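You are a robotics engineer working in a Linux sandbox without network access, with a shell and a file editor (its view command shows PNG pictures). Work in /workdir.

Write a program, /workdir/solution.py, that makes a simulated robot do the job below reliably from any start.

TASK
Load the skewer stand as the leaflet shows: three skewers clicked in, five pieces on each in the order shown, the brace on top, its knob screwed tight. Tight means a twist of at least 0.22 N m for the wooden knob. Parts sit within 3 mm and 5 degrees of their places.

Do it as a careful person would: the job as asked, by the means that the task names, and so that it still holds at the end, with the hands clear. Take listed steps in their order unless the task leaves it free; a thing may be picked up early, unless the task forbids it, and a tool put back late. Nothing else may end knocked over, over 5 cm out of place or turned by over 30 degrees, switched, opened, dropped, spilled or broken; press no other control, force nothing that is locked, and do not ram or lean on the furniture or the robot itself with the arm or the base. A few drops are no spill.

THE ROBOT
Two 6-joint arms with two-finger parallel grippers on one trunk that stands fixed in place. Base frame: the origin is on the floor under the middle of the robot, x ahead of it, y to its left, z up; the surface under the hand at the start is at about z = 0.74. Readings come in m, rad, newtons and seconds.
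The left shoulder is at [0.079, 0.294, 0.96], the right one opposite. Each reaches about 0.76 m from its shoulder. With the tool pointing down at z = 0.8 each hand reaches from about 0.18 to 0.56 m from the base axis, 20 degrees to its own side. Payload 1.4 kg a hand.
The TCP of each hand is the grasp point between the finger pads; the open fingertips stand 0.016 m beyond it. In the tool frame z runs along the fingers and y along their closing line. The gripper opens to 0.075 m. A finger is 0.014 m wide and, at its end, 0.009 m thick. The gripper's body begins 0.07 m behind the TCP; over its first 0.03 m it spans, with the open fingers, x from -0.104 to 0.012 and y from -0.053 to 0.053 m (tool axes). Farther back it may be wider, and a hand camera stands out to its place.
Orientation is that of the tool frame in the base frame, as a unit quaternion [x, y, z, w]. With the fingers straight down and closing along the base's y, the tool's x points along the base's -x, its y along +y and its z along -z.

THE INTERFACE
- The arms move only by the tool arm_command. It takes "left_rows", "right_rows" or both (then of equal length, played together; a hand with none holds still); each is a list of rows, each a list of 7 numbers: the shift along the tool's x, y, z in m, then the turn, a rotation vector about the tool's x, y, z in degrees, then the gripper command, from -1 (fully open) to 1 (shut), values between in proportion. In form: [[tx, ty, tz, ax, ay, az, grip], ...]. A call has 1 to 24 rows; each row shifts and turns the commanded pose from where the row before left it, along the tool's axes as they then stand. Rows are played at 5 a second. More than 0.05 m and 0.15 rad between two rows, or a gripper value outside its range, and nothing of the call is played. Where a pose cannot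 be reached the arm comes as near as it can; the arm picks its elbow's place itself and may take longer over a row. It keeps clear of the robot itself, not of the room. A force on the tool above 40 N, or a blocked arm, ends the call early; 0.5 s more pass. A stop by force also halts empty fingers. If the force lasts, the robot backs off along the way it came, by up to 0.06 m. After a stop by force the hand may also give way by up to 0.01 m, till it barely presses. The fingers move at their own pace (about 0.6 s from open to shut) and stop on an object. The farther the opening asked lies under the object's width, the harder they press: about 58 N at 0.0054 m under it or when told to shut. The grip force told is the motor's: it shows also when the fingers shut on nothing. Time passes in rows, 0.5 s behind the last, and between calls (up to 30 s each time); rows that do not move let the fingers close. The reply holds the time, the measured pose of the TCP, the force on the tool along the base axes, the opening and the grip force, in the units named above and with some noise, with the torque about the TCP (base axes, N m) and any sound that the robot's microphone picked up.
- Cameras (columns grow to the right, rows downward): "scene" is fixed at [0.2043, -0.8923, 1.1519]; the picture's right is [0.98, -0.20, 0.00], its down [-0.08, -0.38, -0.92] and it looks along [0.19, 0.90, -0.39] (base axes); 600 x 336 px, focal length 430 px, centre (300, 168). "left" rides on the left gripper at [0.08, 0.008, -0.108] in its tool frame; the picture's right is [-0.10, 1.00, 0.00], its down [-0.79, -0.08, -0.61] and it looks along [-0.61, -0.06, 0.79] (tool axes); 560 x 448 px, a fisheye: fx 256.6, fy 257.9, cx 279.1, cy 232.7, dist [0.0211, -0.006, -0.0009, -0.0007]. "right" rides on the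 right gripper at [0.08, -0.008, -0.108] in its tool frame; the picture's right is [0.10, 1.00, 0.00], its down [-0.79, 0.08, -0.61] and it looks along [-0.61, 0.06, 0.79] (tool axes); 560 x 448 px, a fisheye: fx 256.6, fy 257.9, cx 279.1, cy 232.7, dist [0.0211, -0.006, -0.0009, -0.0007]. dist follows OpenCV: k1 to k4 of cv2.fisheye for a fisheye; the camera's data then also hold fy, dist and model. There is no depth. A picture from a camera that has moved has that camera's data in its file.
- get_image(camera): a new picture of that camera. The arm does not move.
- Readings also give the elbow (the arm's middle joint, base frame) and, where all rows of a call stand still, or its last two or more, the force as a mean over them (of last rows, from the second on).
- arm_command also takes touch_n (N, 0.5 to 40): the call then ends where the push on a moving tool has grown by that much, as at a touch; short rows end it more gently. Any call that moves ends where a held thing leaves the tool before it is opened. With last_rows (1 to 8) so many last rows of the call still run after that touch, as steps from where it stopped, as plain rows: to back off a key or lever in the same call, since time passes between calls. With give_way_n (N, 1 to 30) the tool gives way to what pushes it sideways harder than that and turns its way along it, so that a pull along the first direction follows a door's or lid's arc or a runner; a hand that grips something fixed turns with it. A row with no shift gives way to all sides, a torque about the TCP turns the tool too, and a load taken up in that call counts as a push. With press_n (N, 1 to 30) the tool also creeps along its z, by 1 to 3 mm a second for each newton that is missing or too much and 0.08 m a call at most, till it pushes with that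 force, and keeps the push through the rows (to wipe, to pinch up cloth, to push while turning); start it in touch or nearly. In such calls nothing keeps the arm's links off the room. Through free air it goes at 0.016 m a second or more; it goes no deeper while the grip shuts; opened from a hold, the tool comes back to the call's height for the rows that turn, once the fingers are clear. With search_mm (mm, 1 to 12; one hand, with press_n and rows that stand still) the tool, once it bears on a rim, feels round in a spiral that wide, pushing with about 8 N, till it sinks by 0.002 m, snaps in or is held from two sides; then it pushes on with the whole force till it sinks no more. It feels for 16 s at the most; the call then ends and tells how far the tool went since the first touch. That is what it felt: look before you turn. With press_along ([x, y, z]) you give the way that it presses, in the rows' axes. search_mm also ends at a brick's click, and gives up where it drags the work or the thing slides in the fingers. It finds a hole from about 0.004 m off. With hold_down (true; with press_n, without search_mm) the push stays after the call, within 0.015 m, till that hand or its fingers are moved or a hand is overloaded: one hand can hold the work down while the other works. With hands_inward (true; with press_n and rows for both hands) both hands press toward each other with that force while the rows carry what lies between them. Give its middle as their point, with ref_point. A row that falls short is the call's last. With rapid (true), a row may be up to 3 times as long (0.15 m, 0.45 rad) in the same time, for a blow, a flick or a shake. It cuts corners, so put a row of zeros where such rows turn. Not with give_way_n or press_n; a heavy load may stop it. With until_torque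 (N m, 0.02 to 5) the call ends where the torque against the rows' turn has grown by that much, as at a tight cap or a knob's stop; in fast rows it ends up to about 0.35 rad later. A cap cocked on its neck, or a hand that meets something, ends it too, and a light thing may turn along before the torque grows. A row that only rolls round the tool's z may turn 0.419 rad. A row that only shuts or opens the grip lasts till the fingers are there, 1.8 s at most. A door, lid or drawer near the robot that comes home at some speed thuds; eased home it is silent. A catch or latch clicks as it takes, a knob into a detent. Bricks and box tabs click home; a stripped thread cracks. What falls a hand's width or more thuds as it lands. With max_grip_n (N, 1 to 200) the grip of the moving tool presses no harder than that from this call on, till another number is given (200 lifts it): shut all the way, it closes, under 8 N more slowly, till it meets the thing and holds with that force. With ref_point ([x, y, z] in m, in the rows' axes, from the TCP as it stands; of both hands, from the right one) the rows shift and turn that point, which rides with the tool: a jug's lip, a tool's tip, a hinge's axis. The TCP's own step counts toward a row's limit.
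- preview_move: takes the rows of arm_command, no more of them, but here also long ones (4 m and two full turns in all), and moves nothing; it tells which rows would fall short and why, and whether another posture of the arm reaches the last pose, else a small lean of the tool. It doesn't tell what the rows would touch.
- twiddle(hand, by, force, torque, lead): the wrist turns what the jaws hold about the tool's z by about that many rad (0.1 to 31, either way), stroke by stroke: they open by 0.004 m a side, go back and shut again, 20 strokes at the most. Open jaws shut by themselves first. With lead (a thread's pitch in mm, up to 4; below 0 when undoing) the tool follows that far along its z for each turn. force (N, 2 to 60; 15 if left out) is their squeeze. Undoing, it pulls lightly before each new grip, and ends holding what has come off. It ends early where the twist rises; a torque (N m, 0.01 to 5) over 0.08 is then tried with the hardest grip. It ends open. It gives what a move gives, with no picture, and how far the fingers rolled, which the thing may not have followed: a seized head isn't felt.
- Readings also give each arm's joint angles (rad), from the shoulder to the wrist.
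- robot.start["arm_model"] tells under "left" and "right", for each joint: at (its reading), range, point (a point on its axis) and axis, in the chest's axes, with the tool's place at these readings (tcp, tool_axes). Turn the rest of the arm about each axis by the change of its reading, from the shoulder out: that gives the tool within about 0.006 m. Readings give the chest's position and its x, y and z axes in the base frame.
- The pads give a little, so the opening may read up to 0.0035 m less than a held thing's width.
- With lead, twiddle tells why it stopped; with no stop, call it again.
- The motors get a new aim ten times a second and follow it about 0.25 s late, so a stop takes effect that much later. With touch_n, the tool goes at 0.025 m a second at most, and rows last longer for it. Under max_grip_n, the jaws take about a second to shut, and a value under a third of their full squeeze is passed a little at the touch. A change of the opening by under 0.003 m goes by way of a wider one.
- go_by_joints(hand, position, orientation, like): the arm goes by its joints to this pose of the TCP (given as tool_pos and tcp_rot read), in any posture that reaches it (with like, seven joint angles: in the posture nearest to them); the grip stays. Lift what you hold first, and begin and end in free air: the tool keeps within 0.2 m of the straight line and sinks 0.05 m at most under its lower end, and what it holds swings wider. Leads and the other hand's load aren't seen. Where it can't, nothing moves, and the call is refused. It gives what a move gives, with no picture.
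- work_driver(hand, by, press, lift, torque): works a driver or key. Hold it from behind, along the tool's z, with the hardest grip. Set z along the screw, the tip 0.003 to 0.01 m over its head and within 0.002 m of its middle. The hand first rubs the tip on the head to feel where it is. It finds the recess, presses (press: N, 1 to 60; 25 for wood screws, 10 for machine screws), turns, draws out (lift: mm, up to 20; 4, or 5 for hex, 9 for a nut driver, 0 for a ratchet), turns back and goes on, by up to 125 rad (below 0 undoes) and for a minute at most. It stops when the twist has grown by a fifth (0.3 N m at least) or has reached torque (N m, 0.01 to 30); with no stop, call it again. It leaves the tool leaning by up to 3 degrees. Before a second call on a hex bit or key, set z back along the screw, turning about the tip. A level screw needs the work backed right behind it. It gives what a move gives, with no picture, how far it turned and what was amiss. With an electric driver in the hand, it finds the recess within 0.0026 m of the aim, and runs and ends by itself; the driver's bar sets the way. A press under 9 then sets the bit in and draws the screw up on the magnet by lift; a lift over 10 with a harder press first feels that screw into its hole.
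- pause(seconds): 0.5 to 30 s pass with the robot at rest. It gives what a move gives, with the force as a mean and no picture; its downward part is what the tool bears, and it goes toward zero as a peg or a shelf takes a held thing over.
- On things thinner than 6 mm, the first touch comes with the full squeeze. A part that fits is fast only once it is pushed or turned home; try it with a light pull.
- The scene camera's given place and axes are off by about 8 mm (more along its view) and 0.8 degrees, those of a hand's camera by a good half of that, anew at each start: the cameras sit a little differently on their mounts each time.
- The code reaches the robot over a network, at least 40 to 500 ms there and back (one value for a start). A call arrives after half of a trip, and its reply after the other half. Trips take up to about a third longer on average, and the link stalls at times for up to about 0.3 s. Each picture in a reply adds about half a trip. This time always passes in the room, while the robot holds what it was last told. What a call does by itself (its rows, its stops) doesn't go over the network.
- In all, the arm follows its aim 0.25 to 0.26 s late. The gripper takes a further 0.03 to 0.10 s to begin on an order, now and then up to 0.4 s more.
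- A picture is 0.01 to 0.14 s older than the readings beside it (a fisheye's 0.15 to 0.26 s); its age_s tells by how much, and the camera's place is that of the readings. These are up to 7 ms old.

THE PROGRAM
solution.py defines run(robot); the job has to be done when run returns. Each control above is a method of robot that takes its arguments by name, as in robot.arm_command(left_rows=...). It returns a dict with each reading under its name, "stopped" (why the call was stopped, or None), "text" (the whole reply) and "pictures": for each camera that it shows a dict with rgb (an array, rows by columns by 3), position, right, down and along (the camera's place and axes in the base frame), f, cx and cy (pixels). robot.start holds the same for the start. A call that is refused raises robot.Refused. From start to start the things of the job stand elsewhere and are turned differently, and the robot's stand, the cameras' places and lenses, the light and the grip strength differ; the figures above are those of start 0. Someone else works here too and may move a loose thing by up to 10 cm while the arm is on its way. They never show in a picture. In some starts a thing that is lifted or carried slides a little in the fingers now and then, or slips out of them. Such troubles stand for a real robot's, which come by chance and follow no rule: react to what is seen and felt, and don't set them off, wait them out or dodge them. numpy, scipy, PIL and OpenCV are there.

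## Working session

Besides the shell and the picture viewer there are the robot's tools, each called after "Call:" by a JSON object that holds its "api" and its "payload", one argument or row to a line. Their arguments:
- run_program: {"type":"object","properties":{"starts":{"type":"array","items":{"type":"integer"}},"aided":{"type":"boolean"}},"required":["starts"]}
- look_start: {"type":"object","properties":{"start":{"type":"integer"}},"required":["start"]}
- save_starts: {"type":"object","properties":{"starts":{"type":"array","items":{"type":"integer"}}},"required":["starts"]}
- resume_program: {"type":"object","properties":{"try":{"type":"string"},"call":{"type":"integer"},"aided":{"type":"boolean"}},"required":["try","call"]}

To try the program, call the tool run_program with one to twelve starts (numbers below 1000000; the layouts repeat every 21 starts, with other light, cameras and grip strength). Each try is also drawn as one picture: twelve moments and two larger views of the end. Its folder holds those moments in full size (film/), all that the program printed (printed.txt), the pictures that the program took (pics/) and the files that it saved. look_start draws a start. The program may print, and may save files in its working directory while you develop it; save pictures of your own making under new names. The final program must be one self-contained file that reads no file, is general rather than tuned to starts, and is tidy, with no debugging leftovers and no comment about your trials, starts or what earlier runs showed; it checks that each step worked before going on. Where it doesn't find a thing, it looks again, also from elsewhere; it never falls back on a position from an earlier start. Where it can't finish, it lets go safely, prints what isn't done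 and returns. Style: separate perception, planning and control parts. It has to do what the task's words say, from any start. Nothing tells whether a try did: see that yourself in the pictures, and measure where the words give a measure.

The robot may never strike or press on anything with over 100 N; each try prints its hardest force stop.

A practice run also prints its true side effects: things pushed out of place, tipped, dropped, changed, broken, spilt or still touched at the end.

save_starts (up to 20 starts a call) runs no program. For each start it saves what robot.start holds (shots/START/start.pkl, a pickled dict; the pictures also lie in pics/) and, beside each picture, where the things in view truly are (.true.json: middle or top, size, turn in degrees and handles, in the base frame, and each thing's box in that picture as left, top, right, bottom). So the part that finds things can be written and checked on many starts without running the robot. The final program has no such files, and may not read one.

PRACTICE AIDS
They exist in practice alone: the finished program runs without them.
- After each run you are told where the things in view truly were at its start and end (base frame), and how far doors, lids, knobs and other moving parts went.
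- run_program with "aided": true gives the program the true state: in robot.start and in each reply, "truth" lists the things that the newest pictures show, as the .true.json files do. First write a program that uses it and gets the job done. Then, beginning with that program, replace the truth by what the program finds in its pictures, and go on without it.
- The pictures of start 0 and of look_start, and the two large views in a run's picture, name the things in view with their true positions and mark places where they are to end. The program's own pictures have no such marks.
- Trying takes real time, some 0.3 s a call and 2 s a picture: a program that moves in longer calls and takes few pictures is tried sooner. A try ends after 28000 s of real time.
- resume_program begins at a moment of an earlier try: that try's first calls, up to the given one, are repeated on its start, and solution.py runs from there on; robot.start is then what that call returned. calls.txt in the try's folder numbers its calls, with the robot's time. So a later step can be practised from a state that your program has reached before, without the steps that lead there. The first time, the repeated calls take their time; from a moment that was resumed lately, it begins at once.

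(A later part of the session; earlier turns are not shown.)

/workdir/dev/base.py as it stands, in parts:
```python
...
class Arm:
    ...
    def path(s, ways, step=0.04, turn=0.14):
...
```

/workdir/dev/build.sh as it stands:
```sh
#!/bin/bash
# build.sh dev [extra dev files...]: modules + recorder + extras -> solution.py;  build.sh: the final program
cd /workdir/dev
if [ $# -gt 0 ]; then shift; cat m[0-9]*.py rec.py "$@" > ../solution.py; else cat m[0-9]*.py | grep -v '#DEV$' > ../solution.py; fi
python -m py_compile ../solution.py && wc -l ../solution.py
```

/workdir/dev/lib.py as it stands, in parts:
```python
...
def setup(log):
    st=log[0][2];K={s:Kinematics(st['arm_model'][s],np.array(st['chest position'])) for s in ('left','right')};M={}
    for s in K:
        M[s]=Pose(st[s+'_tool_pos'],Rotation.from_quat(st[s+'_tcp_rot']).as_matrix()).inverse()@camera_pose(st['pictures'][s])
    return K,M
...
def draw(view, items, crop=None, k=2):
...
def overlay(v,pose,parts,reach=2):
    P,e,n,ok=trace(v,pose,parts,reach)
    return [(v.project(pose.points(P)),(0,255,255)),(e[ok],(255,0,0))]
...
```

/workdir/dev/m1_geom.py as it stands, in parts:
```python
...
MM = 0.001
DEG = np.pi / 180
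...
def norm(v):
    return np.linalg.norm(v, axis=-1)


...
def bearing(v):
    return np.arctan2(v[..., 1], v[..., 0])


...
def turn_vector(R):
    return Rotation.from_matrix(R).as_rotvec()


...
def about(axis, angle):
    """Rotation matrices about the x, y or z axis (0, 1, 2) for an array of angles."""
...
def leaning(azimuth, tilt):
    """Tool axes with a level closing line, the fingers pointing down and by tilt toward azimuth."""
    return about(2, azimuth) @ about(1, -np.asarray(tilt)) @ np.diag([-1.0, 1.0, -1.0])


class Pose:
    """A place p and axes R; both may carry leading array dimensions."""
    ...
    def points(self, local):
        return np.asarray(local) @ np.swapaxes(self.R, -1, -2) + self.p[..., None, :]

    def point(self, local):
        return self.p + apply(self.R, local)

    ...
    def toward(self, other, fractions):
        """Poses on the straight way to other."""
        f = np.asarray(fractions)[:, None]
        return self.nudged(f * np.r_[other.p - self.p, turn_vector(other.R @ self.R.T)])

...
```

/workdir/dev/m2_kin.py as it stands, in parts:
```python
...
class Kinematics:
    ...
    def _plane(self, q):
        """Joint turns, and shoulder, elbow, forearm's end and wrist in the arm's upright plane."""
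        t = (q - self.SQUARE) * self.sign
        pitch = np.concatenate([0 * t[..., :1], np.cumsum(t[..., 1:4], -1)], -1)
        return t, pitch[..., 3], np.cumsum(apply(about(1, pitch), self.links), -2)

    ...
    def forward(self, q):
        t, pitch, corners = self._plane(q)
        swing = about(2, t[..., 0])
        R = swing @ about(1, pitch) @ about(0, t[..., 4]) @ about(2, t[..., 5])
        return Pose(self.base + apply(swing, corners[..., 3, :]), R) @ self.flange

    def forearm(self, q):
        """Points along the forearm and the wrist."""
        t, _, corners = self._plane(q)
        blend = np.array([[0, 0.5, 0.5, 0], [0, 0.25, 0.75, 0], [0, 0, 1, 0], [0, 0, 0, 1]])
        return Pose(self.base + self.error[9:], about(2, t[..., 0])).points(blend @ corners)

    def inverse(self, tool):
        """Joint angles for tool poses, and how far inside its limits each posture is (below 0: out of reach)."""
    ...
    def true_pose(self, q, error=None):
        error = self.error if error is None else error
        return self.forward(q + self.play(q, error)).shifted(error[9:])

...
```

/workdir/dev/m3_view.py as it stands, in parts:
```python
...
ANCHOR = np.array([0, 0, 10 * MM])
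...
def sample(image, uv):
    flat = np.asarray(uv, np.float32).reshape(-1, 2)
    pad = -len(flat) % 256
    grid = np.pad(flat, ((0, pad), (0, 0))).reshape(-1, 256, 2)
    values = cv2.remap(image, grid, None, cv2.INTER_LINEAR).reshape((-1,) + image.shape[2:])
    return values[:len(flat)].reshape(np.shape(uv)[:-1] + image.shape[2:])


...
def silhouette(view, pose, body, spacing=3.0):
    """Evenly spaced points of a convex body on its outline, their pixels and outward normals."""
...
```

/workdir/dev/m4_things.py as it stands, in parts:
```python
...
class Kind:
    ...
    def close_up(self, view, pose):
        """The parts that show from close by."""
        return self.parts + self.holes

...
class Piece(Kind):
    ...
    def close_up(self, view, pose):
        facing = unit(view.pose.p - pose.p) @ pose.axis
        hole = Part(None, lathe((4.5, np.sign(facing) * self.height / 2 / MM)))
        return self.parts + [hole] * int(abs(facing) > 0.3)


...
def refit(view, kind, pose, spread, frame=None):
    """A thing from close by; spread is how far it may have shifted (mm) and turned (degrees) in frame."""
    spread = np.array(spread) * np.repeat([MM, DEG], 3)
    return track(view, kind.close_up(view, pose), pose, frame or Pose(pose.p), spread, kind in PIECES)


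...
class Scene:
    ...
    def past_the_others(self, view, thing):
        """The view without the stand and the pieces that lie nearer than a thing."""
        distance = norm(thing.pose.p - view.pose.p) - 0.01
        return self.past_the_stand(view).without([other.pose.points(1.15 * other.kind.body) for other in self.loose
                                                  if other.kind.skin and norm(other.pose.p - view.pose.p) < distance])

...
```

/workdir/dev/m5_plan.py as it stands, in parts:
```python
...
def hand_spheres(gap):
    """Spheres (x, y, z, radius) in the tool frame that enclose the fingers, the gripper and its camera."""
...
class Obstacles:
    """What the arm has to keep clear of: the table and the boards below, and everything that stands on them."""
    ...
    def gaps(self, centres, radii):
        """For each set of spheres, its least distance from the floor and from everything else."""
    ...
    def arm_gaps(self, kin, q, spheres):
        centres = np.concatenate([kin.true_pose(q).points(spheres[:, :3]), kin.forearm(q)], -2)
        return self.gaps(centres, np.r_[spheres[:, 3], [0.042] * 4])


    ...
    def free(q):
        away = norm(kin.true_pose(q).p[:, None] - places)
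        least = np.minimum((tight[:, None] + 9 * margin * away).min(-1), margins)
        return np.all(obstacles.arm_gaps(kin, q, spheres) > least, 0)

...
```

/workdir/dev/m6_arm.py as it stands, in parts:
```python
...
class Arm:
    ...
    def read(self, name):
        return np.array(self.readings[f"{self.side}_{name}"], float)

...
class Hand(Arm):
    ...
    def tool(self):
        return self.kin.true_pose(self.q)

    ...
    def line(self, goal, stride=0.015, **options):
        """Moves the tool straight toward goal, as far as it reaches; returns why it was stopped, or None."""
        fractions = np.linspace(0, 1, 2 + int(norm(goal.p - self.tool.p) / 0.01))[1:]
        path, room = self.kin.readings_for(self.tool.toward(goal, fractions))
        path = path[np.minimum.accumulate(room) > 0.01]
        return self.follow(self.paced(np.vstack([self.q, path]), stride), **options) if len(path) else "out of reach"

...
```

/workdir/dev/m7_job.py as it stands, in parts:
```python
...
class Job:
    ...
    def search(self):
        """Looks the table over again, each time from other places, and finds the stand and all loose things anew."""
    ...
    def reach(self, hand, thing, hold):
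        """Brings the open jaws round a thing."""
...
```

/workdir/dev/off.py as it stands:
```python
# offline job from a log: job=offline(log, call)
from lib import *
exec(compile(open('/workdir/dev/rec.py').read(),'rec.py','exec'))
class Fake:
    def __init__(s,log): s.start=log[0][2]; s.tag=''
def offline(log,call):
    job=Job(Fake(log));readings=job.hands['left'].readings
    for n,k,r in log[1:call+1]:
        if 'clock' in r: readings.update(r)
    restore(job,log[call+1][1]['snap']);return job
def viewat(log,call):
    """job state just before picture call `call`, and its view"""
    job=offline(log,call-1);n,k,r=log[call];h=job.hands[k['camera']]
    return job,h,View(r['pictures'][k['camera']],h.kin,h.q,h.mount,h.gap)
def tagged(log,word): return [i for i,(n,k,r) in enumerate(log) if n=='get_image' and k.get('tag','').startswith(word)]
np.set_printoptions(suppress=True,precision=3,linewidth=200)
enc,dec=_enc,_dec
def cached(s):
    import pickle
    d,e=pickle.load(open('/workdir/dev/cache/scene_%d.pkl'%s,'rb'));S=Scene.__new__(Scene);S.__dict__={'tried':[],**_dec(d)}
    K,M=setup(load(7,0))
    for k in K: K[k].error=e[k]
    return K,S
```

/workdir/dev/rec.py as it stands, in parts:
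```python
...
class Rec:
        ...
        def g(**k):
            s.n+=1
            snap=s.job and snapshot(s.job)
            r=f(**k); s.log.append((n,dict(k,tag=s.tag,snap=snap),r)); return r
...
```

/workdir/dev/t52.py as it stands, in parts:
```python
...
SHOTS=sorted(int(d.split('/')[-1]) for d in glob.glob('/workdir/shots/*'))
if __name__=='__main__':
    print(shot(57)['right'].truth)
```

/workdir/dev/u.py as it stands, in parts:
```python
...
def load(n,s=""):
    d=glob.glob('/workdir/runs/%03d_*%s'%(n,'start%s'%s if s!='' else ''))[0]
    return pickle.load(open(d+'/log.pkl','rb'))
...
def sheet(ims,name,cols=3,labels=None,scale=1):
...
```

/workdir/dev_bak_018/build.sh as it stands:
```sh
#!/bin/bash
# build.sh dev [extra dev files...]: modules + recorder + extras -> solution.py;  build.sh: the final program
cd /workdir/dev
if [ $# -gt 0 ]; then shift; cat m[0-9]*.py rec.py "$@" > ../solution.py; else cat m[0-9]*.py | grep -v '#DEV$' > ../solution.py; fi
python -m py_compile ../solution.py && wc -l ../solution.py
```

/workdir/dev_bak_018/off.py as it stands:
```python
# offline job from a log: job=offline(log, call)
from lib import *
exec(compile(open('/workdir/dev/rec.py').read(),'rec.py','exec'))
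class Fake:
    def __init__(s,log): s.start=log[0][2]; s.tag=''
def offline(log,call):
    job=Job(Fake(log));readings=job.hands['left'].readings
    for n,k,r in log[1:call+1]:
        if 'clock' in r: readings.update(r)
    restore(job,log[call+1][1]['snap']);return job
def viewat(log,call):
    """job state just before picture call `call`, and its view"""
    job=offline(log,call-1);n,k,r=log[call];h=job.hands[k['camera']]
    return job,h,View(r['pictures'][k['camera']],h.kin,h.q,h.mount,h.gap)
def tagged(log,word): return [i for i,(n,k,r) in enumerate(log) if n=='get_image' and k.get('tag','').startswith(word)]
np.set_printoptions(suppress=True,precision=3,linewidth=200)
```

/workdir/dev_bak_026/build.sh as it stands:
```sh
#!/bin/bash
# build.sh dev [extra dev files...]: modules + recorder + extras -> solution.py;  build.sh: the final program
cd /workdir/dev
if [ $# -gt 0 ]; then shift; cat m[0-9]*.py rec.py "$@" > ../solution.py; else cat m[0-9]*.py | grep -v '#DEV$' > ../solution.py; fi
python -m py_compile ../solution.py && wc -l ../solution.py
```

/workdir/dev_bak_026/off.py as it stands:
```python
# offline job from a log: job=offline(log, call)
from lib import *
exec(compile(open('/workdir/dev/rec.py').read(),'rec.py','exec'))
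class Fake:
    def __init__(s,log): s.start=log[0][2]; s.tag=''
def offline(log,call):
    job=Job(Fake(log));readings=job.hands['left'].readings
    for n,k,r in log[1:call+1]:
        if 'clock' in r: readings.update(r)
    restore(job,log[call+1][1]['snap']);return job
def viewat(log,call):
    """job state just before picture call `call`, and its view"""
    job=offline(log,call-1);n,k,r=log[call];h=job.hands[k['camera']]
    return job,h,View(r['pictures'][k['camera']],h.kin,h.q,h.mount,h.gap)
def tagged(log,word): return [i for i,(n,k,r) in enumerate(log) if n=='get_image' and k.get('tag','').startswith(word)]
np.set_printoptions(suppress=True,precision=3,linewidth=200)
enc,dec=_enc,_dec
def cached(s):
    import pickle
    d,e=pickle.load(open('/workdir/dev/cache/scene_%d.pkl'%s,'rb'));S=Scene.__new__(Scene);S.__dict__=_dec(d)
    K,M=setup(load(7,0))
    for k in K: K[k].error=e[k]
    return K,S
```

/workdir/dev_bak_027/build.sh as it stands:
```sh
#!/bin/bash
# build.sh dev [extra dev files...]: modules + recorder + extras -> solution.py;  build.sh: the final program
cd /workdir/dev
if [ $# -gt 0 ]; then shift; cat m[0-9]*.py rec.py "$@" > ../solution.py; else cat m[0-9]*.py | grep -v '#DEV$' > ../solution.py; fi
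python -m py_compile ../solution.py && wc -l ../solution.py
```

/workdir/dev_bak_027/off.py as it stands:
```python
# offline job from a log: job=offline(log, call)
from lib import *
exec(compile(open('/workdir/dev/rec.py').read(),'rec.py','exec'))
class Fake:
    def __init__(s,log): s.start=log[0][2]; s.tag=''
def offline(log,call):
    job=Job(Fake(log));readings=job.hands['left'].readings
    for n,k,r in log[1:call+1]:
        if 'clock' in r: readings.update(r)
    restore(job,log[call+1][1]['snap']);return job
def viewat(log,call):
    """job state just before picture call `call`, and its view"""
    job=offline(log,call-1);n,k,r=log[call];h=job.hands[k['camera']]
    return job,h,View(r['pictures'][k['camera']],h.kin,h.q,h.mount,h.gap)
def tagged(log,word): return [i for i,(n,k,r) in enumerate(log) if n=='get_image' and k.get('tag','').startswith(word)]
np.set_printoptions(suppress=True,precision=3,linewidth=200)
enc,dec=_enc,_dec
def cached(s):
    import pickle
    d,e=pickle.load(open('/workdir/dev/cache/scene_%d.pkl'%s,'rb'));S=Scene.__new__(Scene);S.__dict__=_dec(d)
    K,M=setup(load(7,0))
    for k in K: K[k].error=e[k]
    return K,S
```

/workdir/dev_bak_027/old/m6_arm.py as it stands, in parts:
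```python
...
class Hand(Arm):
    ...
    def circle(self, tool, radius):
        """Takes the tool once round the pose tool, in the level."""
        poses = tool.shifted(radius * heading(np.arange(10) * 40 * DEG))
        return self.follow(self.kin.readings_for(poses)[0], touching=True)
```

```bash
cd /workdir/dev; python - <<'EOF'
from off import *
for rs,cs in (((31,62),(285,286,287,289,313,314,187,448)),((31,57),(612,613,615,621,622,269,416)),((31,46),(53,))):
    L=load(*rs)
    for i in cs:
        n,k,r=L[i]
        if 'follow' not in k: print(i,n);continue
        side,q0,lead,doubt,goals,q1,lead1=k['follow']
        print(rs[1],i,side,'q0',q0,'want',((goals[-1]-q0)*1e3).round(),'miss',((q1-goals[-1])*1e3).round(),'lead',(lead*1e3).round(),'F',r[side+'_contact_force'],[l[:150] for l in r['text'].splitlines() if not l.startswith(('left_', 'right_', 'chest', 'left j', 'right j', 'clock', 'stops so far', 'taken'))])
EOF
cd ..; sed -n '129,132p;304,312p' runs/031_start46/printed.txt | cut -c1-150
```

```text
285 get_image
62 286 left q0 [ 0.297 -0.19   2.653  0.356  1.559  0.061] want [  51.   -6.  206. -353.   62.   58.] miss [-16. -10. -63. 110. -28. -21.] lead [ 7. -7. 10. -8. 11.  9.] F [0.4, 0.8, 0.6] ["left hand out of reach, approached as far as the arm can: row 3 (row 3: the arm would meet the robot's body; short by 0.008 m and 0.017 rad)"]
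62 287 left q0 [ 0.332 -0.206  2.796  0.113  1.593  0.098] want [   8.  175.   68. -281.   25.   14.] miss [  -8. -175.  -68.  281.  -25.  -14.] lead [ 6. 20. 10. -6.  7.  6.] F [0.0, 1.1, -0.3] ["left hand out of reach, approached as far as the arm can: row 1 (row 1: the arm would meet the robot's body; short by 0.005 m and 0.017 rad)"]
62 289 left q0 [ 0.332 -0.206  2.796  0.113  1.593  0.098] want [ -11.  202.   27. -230.   -4.  -10.] miss [  11. -202.  -27.  230.    4.   10.] lead [13. 10. 10. -6. 15. 14.] F [0.6, 0.6, 1.1] ["left hand out of reach, approached as far as the arm can: row 1 (row 1: the arm would meet the robot's body; short by 0.006 m and 0.0 rad)"]
62 313 left q0 [ 0.593 -0.096  2.613  0.511  1.995  1.41 ] want [ -74.  109.   40. -171.   -9.  -76.] miss [ 41. -60. -14.  88.   5.  41.] lead [ 6.  6. 11. -8.  8. -7.] F [-0.4, 0.4, 0.5] ["left hand out of reach, approached as far as the arm can: row 3 (row 3: the arm would meet the robot's body; short by 0.01 m and 0.0 rad)"]
62 314 left q0 [ 0.56  -0.047  2.639  0.428  1.991  1.375] want [ -88.  154.   42. -232.  -10.  -92.] miss [  87. -151.  -40.  226.   10.   92.] lead [ -5.  10.  11.  -6. -10.  -6.] F [-1.0, -0.3, 0.5] ["left hand out of reach, approached as far as the arm can: row 1 (row 1: the arm would meet the robot's body; short by 0.005 m and 0.0 rad)"]
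62 187 left q0 [0.555 0.047 2.641 0.389 1.679 0.346] want [ -15.  100.   28. -132.   -2.  -11.] miss [ 10. -75. -14.  96.   2.   7.] lead [ 3.  8.  9. -6.  5.  7.] F [-0.3, 0.0, 0.3] ["left hand out of reach, approached as far as the arm can: row 2 (row 2: the arm would meet the robot's body; short by 0.012 m and 0.0 rad)"]
62 448 left q0 [ 0.037 -0.044  2.724  0.255  1.826  0.979] want [ -35.  119.   15. -149.   -7.  -35.] miss [ 21. -61.  -1.  81.   5.  25.] lead [-7. 11.  6. -7. -8. -8.] F [0.0, -0.6, 0.7] ["left hand out of reach, approached as far as the arm can: row 2 (row 2: the arm would meet the robot's body; short by 0.008 m and 0.0 rad)"]
57 612 right q0 [ 1.15   0.916  1.145  0.735  1.264 -0.833] want [  41.  135. -141.   16.  -10.  -17.] miss [-1. -0.  1. -4. -1. -3.] lead [ 10.  13. -11. -10. -10.  -2.] F [-0.3, -1.4, -0.8] []
57 613 right q0 [ 1.19   1.051  1.005  0.747  1.253 -0.853] want [ 16.  57. -29. -30.   4.  18.] miss [-10. -35.  15.  20.   3. -15.] lead [  6.  10. -10.  10.  -9.  -3.] F [-0.3, -1.6, 0.1] ["right hand out of reach, approached as far as the arm can: row 2 (row 2: the arm would meet the robot's body; short by 0.009 m and 0.0 rad)"]
57 615 right q0 [ 1.196  1.073  0.991  0.737  1.26  -0.85 ] want [ 13.  22.  10. -37.   4.  14.] miss [-13. -22. -10.  37.  -4. -14.] lead [ 12.  10. -20. -15.   3.  14.] F [0.0, -0.7, 1.3] ["right hand out of reach, approached as far as the arm can: row 1 (row 1: the arm would meet the robot's body; short by 0.016 m and 0.035 rad)"]
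57 621 right q0 [ 1.157  0.899  1.229  0.62   1.204 -0.817] want [  31.  161. -224.  123.   48.  -39.] miss [ -3. -32.  23. -22. -16.   6.] lead [-2. -9. 10. -8.  5.  7.] F [-0.6, -3.0, -0.4] []
57 622 right q0 [ 1.185  1.028  1.028  0.721  1.236 -0.85 ] want [ 17.  89. -52. -11.  20.   8.] miss [-10. -44.  31.   4. -10.  -4.] lead [  6.  10. -11.   7.   7.  -9.] F [-0.8, -1.3, 0.5] ["right hand out of reach, approached as far as the arm can: row 3 (row 3: the arm would meet the robot's body; short by 0.012 m and 0.017 rad)"]
57 269 right q0 [0.593 1.016 1.059 0.677 1.634 1.133] want [ -0.  65. -19. -23.   4.  -6.] miss [  2. -29.  -5.  27. -10.  -0.] lead [ -3.  10.  -9.   9.  -3. -10.] F [-3.9, -2.1, 4.3] []
57 416 left q0 [0.241 1.354 0.686 1.171 0.932 1.436] want [ 26.  -4.  50. -78.  -5.  29.] miss [-19. -27.  11.  19.  -0.   5.] lead [ 6.  8.  7. -6. -8.  6.] F [1.9, 2.0, 2.5] []
46 53 right q0 [-0.314  0.693  1.227  0.771  1.585  0.   ] want [  4.  31.  20. -53.  -0.  -3.] miss [ -1.  -7. -18.   3.  -2.  -0.] lead [-0.  9. 20. -9.  0. -7.] F [1.4, -1.1, 1.3] []
    ways ['1: 0.84', '1: 0.84', '1: 0.84', '86: 0.54']
    examine [ 1.93  1.1  -0.01] tilt 1 agree 0.84
    at [ 0.28  2.79 -0.38] [ 0.26 -0.76 -0.25] agree 0.00 err [ 2.69 -4.03  3.3 ] grounded [-0.15  0.    0.04]
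Setback with the onion: it isn't between the jaws
    ways ['0: 0.58', '0: 0.56', '1: 0.68', '88: 0.50']
    examine [1.75 2.46 0.51] tilt 1 agree 0.68
    at [-0.13 -0.19  0.75] [ 1.73 -0.36  1.02] agree 0.22 err [4.2  1.59 0.18] grounded [ 0.31 -0.47 -0.21]
Setback with the sausage: it isn't between the jaws
[342 586s] sausage left [350.7  291.15 751.82] to [ 432.44 -109.99  850.  ] cost 0.77 tilt 38 hold 38
    ways ['0: 0.72', '0: 0.74', '0: 0.78', '96: 0.53']
    examine [ 0.53 -1.55 -0.17] tilt 0 agree 0.72
    at [-2.2  -4.04 -1.15] [ 0.58 -2.3  -0.13] agree 0.11 err [4.29 5.45 0.76] grounded [-1.    0.91  0.46]
Setback with the sausage: it isn't between the jaws
```

```bash
cd /workdir/dev; cat > t69.py <<'EOF'
# 'at' pictures: overlay of the prior pose (cyan) and the refit
from off import *
import sys
ims=[]
for run,start,cs in eval(sys.argv[1]):
    L=load(run,start)
    for c in cs:
        job,h,v=viewat(L,c);S=job.scene
        t=min(S.loose,key=lambda t:norm(t.pose.p-v.tool.point(ANCHOR)))
        vv=S.past_the_others(v,t);f=refit(vv,t.kind,t.pose,(2,2,2,1.5,1.5,3))
        print(c,t.kind.name,'%.2f'%f.agreement,f.x[:3]/MM,'free %.2f'%sample(vv.free,silhouette(vv,t.pose,t.kind.body)[1]).mean())
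        d=copy.copy(v);d.image=v.image*(0.6+0.4*vv.free[...,None])
        ims.append(draw(d,overlay(vv,f.pose,t.kind.close_up(vv,f.pose)),(280,190,110),2))
sheet(ims,'a',3)
EOF
python t69.py "[(31,46,[160,166,341,347,353]),(31,57,[270,417,501,573])]"
```

```text
160 onion 0.00 [ 0.279  2.788 -0.384] free 0.31
166 onion 0.54 [-0.52  -0.304 -2.557] free 0.33
341 sausage 0.22 [-0.134 -0.19   0.749] free 0.94
347 sausage 0.11 [-2.202 -4.036 -1.152] free 1.00
353 sausage 0.46 [-0.17  0.35  0.8 ] free 1.00
270 sausage 0.65 [-0.452 -2.944 -0.458] free 0.98
417 sausage 0.79 [-1.763 -3.3    1.96 ] free 1.00
501 sausage 0.75 [ 1.027 -2.145 -0.995] free 1.00
573 sausage 0.80 [ 0.231 -0.896  0.392] free 1.00
```

View /workdir/v/a.png

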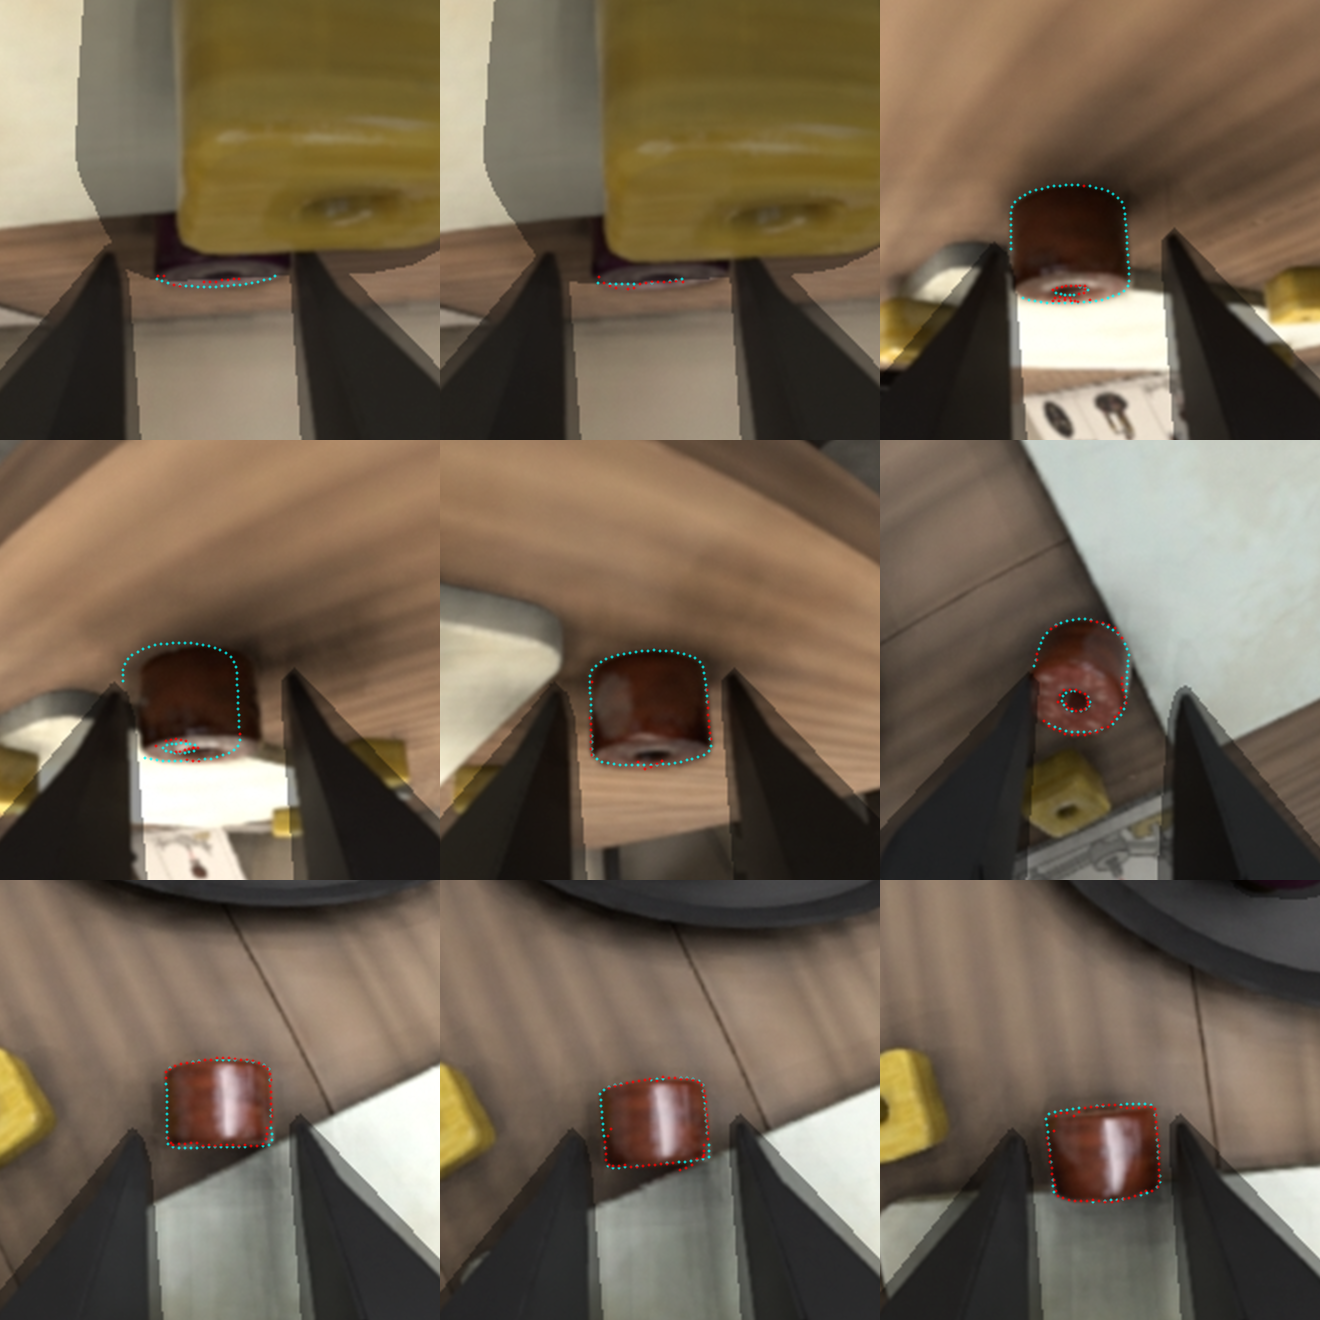

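```bash
cd /workdir/dev; python - <<'EOF'
from off import *
L=load(31,57)
for i in (269,271,416,418,419,500,502,503,504,509,511,512,572,574,189,191,192):
    n,k,r=L[i];side,q0,lead,doubt,goals,q1,lead1=k['follow'];job=offline(L,i);h=job.hands[side];S=job.scene
    t=min(S.loose,key=lambda t:norm(t.pose.p-h.tool.point(ANCHOR)));O=Obstacles(S,[t]);sp=hand_spheres(t.kind.opening)
    C=h.tool.points(sp[:,:3]);g=np.array(O.gaps(C[:,None],sp[:,3:]));tg=Obstacles(S).gaps(C[:,None],sp[:,3:])[1]
    print(i,side[0],'miss',((h.tool.p-h.kin.true_pose(goals[-1]).p)*1e3).round(),'F',r[side+'_contact_force'],'floor %.1f'%(g[0].min()/MM),(sp[g[0].argmin()]/MM).round(),'rest %.1f'%(g[1].min()/MM),'own %.1f'%(tg.min()/MM),'goal gaps',(np.array(O.arm_gaps(h.kin,goals[-1:],sp)).ravel()/MM).round(1),[l[60:150] for l in r['text'].splitlines() if 'reach' in l])
EOF
```

```text
269 r miss [-2.  2. 15.] F [-3.9, -2.1, 4.3] floor 22.0 [  2. -27.  12.   4.] rest 29.4 own 5.2 goal gaps [ 6.9 24.8] []
271 r miss [-2.  2. -2.] F [-0.3, -0.1, 0.8] floor 4.0 [  2. -27.  12.   4.] rest 20.9 own 3.1 goal gaps [ 6.  20.3] []
416 l miss [ 4.  9. 11.] F [1.9, 2.0, 2.5] floor 11.1 [-88. -35. -60.  13.] rest 23.5 own 3.7 goal gaps [ 0.3 19.7] []
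418 l miss [ 7.  5. 10.] F [1.3, 3.3, 4.4] floor 9.6 [-2. 27. 12.  4.] rest 17.1 own -1.6 goal gaps [-0.4 19. ] []
419 l miss [ 4. -5. 11.] F [2.7, 2.3, 2.2] floor 11.0 [-88.  35. -60.  13.] rest 14.4 own -3.0 goal gaps [ 0.6 18.8] []
500 l miss [ 3.  6. 10.] F [-1.4, 3.5, 7.2] floor 9.5 [-2. 27. 12.  4.] rest 22.0 own 2.5 goal gaps [ 1.3 21.1] []
502 l miss [ 1. -5.  9.] F [-2.0, 2.7, 4.2] floor 8.4 [-88. -35. -60.  13.] rest 16.4 own 0.3 goal gaps [-0.1 19.3] []
503 l miss [ 2. -3.  9.] F [0.7, 2.2, 7.4] floor 4.2 [-88. -35. -60.  13.] rest 16.4 own 0.1 goal gaps [-0.9 19.1] []
504 l miss [ 2. -2.  9.] F [-0.6, 1.0, 7.0] floor 2.1 [-88. -35. -60.  13.] rest 16.7 own 0.2 goal gaps [-4.9 19. ] []
509 l miss [ 3. -2.  8.] F [-3.5, 0.6, -0.2] floor 13.8 [-18. -27.  -5.   5.] rest 14.3 own -0.7 goal gaps [ 5.1 18.1] []
511 l miss [ 6. -1.  6.] F [1.7, 2.3, 4.6] floor 11.4 [-18. -27.  -5.   5.] rest 12.5 own -3.2 goal gaps [ 5.5 18. ] []
512 l miss [ 5. -0.  5.] F [1.7, 0.9, 3.9] floor 11.1 [-18. -27.  -5.   5.] rest 13.3 own -2.1 goal gaps [ 5.8 17.9] []
572 l miss [ 2. -1.  5.] F [-1.8, 2.7, 1.3] floor 7.4 [-10.  27.   4.   4.] rest 17.7 own 1.5 goal gaps [ 2.7 19.7] []
574 l miss [2. 1. 5.] F [0.2, 2.1, 5.1] floor 6.3 [-2. 27. 12.  4.] rest 17.6 own 1.1 goal gaps [ 2.2 19.1] []
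189 l miss [-1.  2.  6.] F [0.5, 4.4, 6.5] floor 5.4 [-88. -36. -60.  13.] rest 17.6 own -1.4 goal gaps [ 1.3 13.2] []
191 l miss [0. 1. 7.] F [-3.9, 2.3, 5.8] floor 5.0 [-88. -36. -60.  13.] rest 16.1 own 0.1 goal gaps [-1.  13.4] []
192 l miss [1. 1. 6.] F [-1.2, 4.4, 9.7] floor 4.4 [-88. -36. -60.  13.] rest 15.9 own 0.0 goal gaps [-1.5 13.6] []
```

```bash
cd /workdir/dev; cat > t70.py <<'EOF'
# all 'would meet the robot's body' events
from off import *
import glob,re,pickle
out=[];ok=[]
for f in sorted(glob.glob('/workdir/runs/0*/log.pkl')):
    run=int(f.split('/')[3][:3])
    if run<18: continue
    L=pickle.load(open(f,'rb'))
    for i,(n,k,r) in enumerate(L):
        if n!='arm_command' or 'follow' not in k: continue
        side=k['follow'][0];q=k['follow'][5];m=re.search(r"out of reach.*?\(row \d+: ([^;]*);",r['text'])
        (out if m else ok).append((f.split('/')[3],i,side,q,k['follow'][4][-1],m and m.group(1)))
    del L
pickle.dump((out,ok),open('cache/reach.pkl','wb'))
import collections;print(collections.Counter(o[5] for o in out),len(ok))
EOF
python t70.py; python - <<'EOF'
import sys;sys.path.insert(0,'/workdir/dev')
from off import *
import pickle
out,ok=pickle.load(open('/workdir/dev/cache/reach.pkl','rb'));K,M=setup(load(7,0));print(K['left'].base,K['left'].links)
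for f,i,side,q,g,why in out:
    if 'body' in why or 'other' in why:
        k=K[side];T=k.forward(q);print(f,i,side[0],'tcp',T.p,'cam',T.point([0.087,0,-0.117]),'fore',k.forearm(q)[0],k.forearm(q)[2],'wrist',k.forearm(q)[3])
EOF
```

```text
Counter({"the arm would meet the robot's body": 21, 'the arm is stretched': 1}) 4388
[0.06  0.3   0.919] [[ 0.02  -0.     0.041]
 [ 0.     0.     0.264]
 [ 0.245 -0.     0.06 ]
 [ 0.     0.    -0.074]]
031_start57 613 r tcp [0.243 0.219 0.785] cam [0.304 0.104 0.852] fore [0.197 0.048 1.055] [0.242 0.162 1.023] wrist [0.251 0.185 0.953]
031_start57 615 r tcp [0.243 0.219 0.785] cam [0.304 0.104 0.852] fore [0.197 0.048 1.055] [0.242 0.162 1.023] wrist [0.251 0.185 0.953]
031_start57 616 r tcp [0.243 0.222 0.785] cam [0.303 0.107 0.851] fore [0.196 0.049 1.054] [0.24  0.163 1.022] wrist [0.25  0.187 0.953]
031_start57 617 r tcp [0.24  0.226 0.781] cam [0.3   0.11  0.846] fore [0.193 0.049 1.052] [0.237 0.162 1.018] wrist [0.246 0.188 0.949]
031_start57 622 r tcp [0.243 0.219 0.782] cam [0.304 0.104 0.847] fore [0.198 0.047 1.053] [0.243 0.16  1.019] wrist [0.252 0.183 0.95 ]
031_start57 624 r tcp [0.242 0.22  0.782] cam [0.303 0.105 0.847] fore [0.197 0.047 1.053] [0.242 0.16  1.02 ] wrist [0.252 0.184 0.95 ]
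031_start57 625 r tcp [0.243 0.221 0.782] cam [0.303 0.105 0.846] fore [0.198 0.048 1.052] [0.242 0.161 1.019] wrist [0.252 0.185 0.949]
031_start57 626 r tcp [0.243 0.221 0.782] cam [0.303 0.105 0.846] fore [0.198 0.048 1.052] [0.242 0.161 1.019] wrist [0.252 0.185 0.949]
031_start62 187 l tcp [0.203 0.216 0.78 ] cam [0.106 0.227 0.888] fore [0.159 0.239 1.123] [0.224 0.199 1.024] wrist [0.228 0.197 0.95 ]
031_start62 286 l tcp [0.256 0.232 0.805] cam [0.132 0.263 0.874] fore [0.113 0.282 1.13 ] [0.198 0.253 1.041] wrist [0.227 0.242 0.974]
031_start62 287 l tcp [0.256 0.232 0.805] cam [0.132 0.263 0.874] fore [0.113 0.282 1.13 ] [0.198 0.253 1.041] wrist [0.227 0.242 0.974]
031_start62 289 l tcp [0.256 0.232 0.805] cam [0.132 0.263 0.874] fore [0.113 0.282 1.13 ] [0.198 0.253 1.041] wrist [0.227 0.242 0.974]
031_start62 290 l tcp [0.256 0.232 0.805] cam [0.132 0.263 0.874] fore [0.113 0.282 1.13 ] [0.198 0.253 1.041] wrist [0.227 0.242 0.974]
031_start62 291 l tcp [0.256 0.232 0.805] cam [0.132 0.263 0.874] fore [0.113 0.282 1.13 ] [0.198 0.252 1.041] wrist [0.227 0.242 0.974]
031_start62 292 l tcp [0.246 0.232 0.847] cam [0.12  0.262 0.913] fore [0.078 0.293 1.14 ] [0.183 0.253 1.082] wrist [0.213 0.242 1.015]
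031_start62 313 l tcp [0.251 0.214 0.804] cam [0.163 0.121 0.873] fore [0.142 0.248 1.135] [0.218 0.201 1.046] wrist [0.226 0.196 0.973]
031_start62 314 l tcp [0.251 0.214 0.803] cam [0.163 0.121 0.872] fore [0.143 0.248 1.135] [0.218 0.201 1.046] wrist [0.226 0.196 0.972]
031_start62 316 l tcp [0.251 0.214 0.803] cam [0.163 0.121 0.872] fore [0.143 0.248 1.135] [0.218 0.201 1.045] wrist [0.226 0.196 0.972]
031_start62 317 l tcp [0.251 0.214 0.803] cam [0.163 0.121 0.872] fore [0.143 0.248 1.135] [0.218 0.201 1.045] wrist [0.226 0.196 0.972]
031_start62 318 l tcp [0.251 0.214 0.803] cam [0.163 0.121 0.872] fore [0.143 0.248 1.135] [0.218 0.201 1.045] wrist [0.226 0.196 0.972]
031_start62 448 l tcp [0.257 0.302 0.776] cam [0.188 0.205 0.86 ] fore [0.158 0.298 1.122] [0.232 0.296 1.02 ] wrist [0.247 0.296 0.948]
```

```bash
cd /workdir/dev; cat > x_prev.py <<'EOF'
def main(robot):
    job=Job(robot);h=job.hands['left'];kin=h.kin;rng=np.random.default_rng(1);out=[]
    P0=Pose(h.read('tool_pos'),Rotation.from_quat(h.read('tcp_rot')).as_matrix());t0=time.time()
    while len(out)<1100:
        p=np.array([rng.uniform(0.17,0.33),rng.uniform(-0.30,0.45),rng.choice([rng.uniform(0.75,0.82),rng.uniform(0.82,0.97)],p=[0.7,0.3])])
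        T=Pose(p,leaning(bearing(p-kin.base)+rng.uniform(-2.1,2.1),rng.uniform(-45,55)*DEG))
        q,room=kin.inverse(T)
        if room<0.05: continue
        mid,room2=kin.inverse(P0.toward(T,np.linspace(0,1,12)))
        if room2.min()<0.02: continue
        s=P0.inverse()@T
        r=robot._r.preview_move(left_rows=[[*map(float,np.r_[s.p,turn_vector(s.R)/DEG]),-1.0]])
        out.append((q,r['text']))
        if len(out)<6: print(q,r['text'])
    pickle.dump(out,open('prev.pkl','wb'));print(time.time()-t0)
EOF
./build.sh dev x_prev.py
```

```text
2321 ../solution.py
```

Call:
{"api": "run_program", "payload": {
  "starts": [0],
  "aided": true
}}

```text
start 0: the program ran to its end; ended at 389 s after 1100 calls; force stops 0; side effects: none; picture: runs/032_start0/film.png
truly, at the start (base frame, m): skewer stand middle [0.365, -0.12, 0.831], turned -90.0 degrees; three-armed brace middle [0.282, -0.38, 0.773], turned -94.0 degrees; red onion piece middle [0.273, 0.31, 0.749], turned -139.0 degrees; red onion piece middle [0.554, 0.164, 0.754], turned 95.0 degrees; red onion piece middle [0.523, -0.075, 0.749], turned 141.0 degrees; pork cube middle [0.387, 0.277, 0.753], turned -17.0 degrees; pork cube middle [0.504, 0.086, 0.763], turned -90.0 degrees; pork cube middle [0.433, 0.21, 0.763], turned -72.0 degrees; pickle chunk middle [0.332, 0.233, 0.759], turned 105.0 degrees; pickle chunk middle [0.421, 0.028, 0.749], turned 18.0 degrees; pickle chunk middle [0.501, 0.169, 0.759], turned -7.0 degrees; smoked sausage chunk middle [0.532, 0.03, 0.756], turned -173.0 degrees; smoked sausage chunk middle [0.436, 0.083, 0.761], turned 81.0 degrees; smoked sausage chunk middle [0.444, 0.149, 0.761], turned -100.0 degrees; pineapple chunk middle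 [0.213, 0.287, 0.75], turned 79.0 degrees; pineapple chunk middle [0.469, 0.277, 0.75], turned -141.0 degrees
truly, at the end (base frame, m): skewer stand middle [0.365, -0.12, 0.831], turned -90.0 degrees; three-armed brace middle [0.282, -0.38, 0.773], turned -94.0 degrees; red onion piece middle [0.273, 0.31, 0.749], turned -139.0 degrees; red onion piece middle [0.554, 0.164, 0.754], turned 95.0 degrees; red onion piece middle [0.523, -0.075, 0.749], turned 141.0 degrees; pork cube middle [0.387, 0.277, 0.753], turned -17.0 degrees; pork cube middle [0.504, 0.086, 0.763], turned -90.0 degrees; pork cube middle [0.433, 0.21, 0.763], turned -72.0 degrees; pickle chunk middle [0.332, 0.233, 0.759], turned 105.0 degrees; pickle chunk middle [0.421, 0.028, 0.749], turned 18.0 degrees; pickle chunk middle [0.501, 0.169, 0.759], turned -7.0 degrees; smoked sausage chunk middle [0.532, 0.03, 0.756], turned -173.0 degrees; smoked sausage chunk middle [0.436, 0.083, 0.761], turned 81.0 degrees; smoked sausage chunk middle [0.444, 0.149, 0.761], turned -100.0 degrees; pineapple chunk middle [0.213, 0.287, 0.75], turned 79.0 degrees; pineapple chunk middle [0.469, 0.277, 0.75], turned -141.0 degrees
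[-0.66  0.12  3.   -0.58  1.3  -0.37] left hand would fall short: row 1 (row 1: the arm would meet the robot's body; short by 0.079 m and 0.175 rad; no clear posture reaches the last pose from here; it does with the tool turned by [-0.401, -0.087, -0.314] rad about the base axes)
[ 0.65  0.27  2.71 -0.24  1.13 -0.79] every row is in reach
[ 0.89  0.39  2.38  0.13  1.1  -1.08] left hand would fall short: row 1 (row 1: the arm would meet the robot's body; short by 0.032 m and 0.227 rad; no clear posture reaches the last pose from here; it does with the tool turned by [0.192, 0.401, -0.262] rad about the base axes)
[-0.73 -0.03  2.7   0.35  1.83  1.17] left hand would fall short: row 1 (row 1: the arm would meet the robot's body; short by 0.064 m and 0.384 rad; no clear posture reaches the last pose from here)
[1.22 1.3  0.63 0.63 1.98 0.54] left hand would fall short: row 1 (row 1: the arm would meet the other arm; short by 0.271 m and 0.471 rad; no clear posture reaches the last pose from here; it does with the tool turned by [-0.14, -0.227, 0.0] rad about the base axes)
343.7688889503479
```

```bash
cd /workdir/dev; cat > t71.py <<'EOF'
from off import *
import pickle,re,collections
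D=pickle.load(open('/workdir/runs/032_start0/prev.pkl','rb'));K,M=setup(load(7,0));kin=K['left']
why=[(re.search(r"row 1: ([^;]*);",t) or [0,'ok'])[1] for q,t in D];print(collections.Counter(why))
clear=np.array(['no clear posture' in t for q,t in D])
Q=np.array([q for q,t in D]);why=np.array(why);hit=np.char.find(why,'body')>=0;ok=why=='ok'
print('body',hit.sum(),'of them no clear posture',(hit&clear).sum())
T=kin.forward(Q);cam=T.point([0.087,0,-0.117]);t,_,c=kin._plane(Q);J=Pose(kin.base,about(2,t[:,0])).points(c)
import matplotlib;matplotlib.use('Agg');import matplotlib.pyplot as plt
fig,ax=plt.subplots(2,3,figsize=(15,11))
for a,(nm,P,i,j) in zip(ax.ravel(),[('cam xy',cam,1,0),('cam xz',cam,2,0),('link xy',T.point([-0.1,0,-0.08]),1,0),('elbow',J[:,1],1,0),('tcp',T.p,1,0),('q3 q4',Q[:,2:],0,1)]):
    a.scatter(P[ok,i],P[ok,j],s=8,c='g');a.scatter(P[hit&clear,i],P[hit&clear,j],s=8,c='r');a.set_title(nm);a.grid()
plt.tight_layout();plt.savefig('/workdir/v/a.png',dpi=80)
EOF
python t71.py
```

```text
Counter({'ok': 591, "the arm would meet the robot's body": 257, 'the arm would meet the other arm': 252})
body 257 of them no clear posture 253Traceback (most recent call last):
  File "/workdir/dev/t71.py", line 9, in <module>
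    import matplotlib;matplotlib.use('Agg');import matplotlib.pyplot as plt
    ^^^^^^^^^^^^^^^^^
ModuleNotFoundError: No module named 'matplotlib'
```

View /workdir/v/a.png

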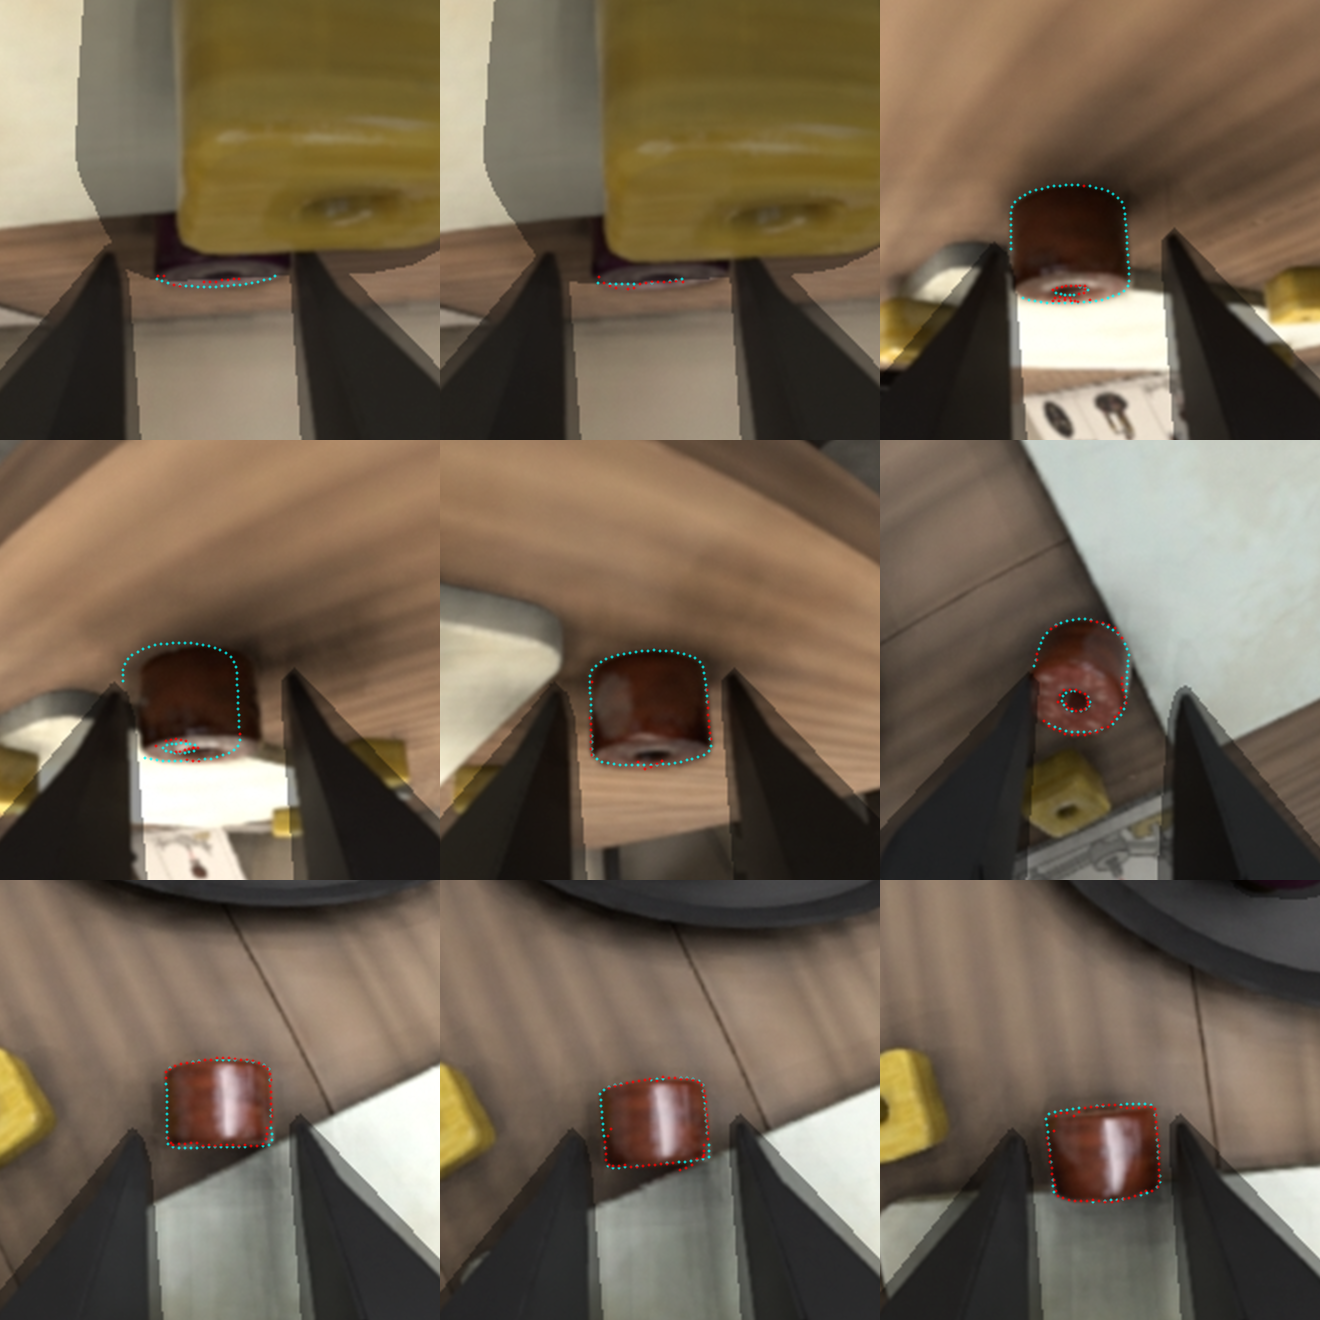

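```bash
cd /workdir/dev; cat > t71.py <<'EOF'
from off import *
import pickle,re,collections
D=pickle.load(open('/workdir/runs/032_start0/prev.pkl','rb'));K,M=setup(load(7,0));kin=K['left']
why=[(re.search(r"row 1: ([^;]*);",t) or [0,'ok'])[1] for q,t in D]
clear=np.array(['no clear posture' in t for q,t in D])
Q=np.array([q for q,t in D]);why=np.array(why);hit=(np.char.find(why,'body')>=0)&clear;ok=why=='ok'
T=kin.forward(Q);cam=T.point([0.087,0,-0.117]);t,_,c=kin._plane(Q);J=Pose(kin.base,about(2,t[:,0])).points(c)
def plot(nm,X,Y,step):
    im=np.full((400,400,3),255,np.uint8);m=ok|hit;lo=np.array([X[m].min(),Y[m].min()]);s=380/max(np.ptp(X[m]),np.ptp(Y[m]))
    px=lambda x,y:(int(10+(x-lo[0])*s),int(390-(y-lo[1])*s))
    for g in np.arange(-3,4,step):
        cv2.line(im,px(g,-9),px(g,9),(220,220,220));cv2.line(im,px(-9,g),px(9,g),(220,220,220))
        cv2.putText(im,'%.1f'%g,(px(g,0)[0],398),0,0.35,(0,0,0));cv2.putText(im,'%.1f'%g,(0,px(0,g)[1]),0,0.35,(0,0,0))
    for x,y,o in zip(X[m],Y[m],ok[m]): cv2.circle(im,px(x,y),2,(0,160,0) if o else (255,0,0),-1)
    cv2.putText(im,nm,(150,14),0,0.5,(0,0,0));return im
if __name__=='__main__':
    Lk=T.point([-0.1,0,-0.08])
    sheet([plot('cam y,x',cam[:,1],cam[:,0],.1),plot('cam z,x',cam[:,2],cam[:,0],.1),plot('link y,x',Lk[:,1],Lk[:,0],.1),plot('elbow y,x',J[:,1,1],J[:,1,0],.1),plot('wrist y,x',J[:,3,1],J[:,3,0],.1),plot('q3,q4',Q[:,2],Q[:,3],.5)],'a',3)
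EOF
python t71.py
```

```text
(no output)
```

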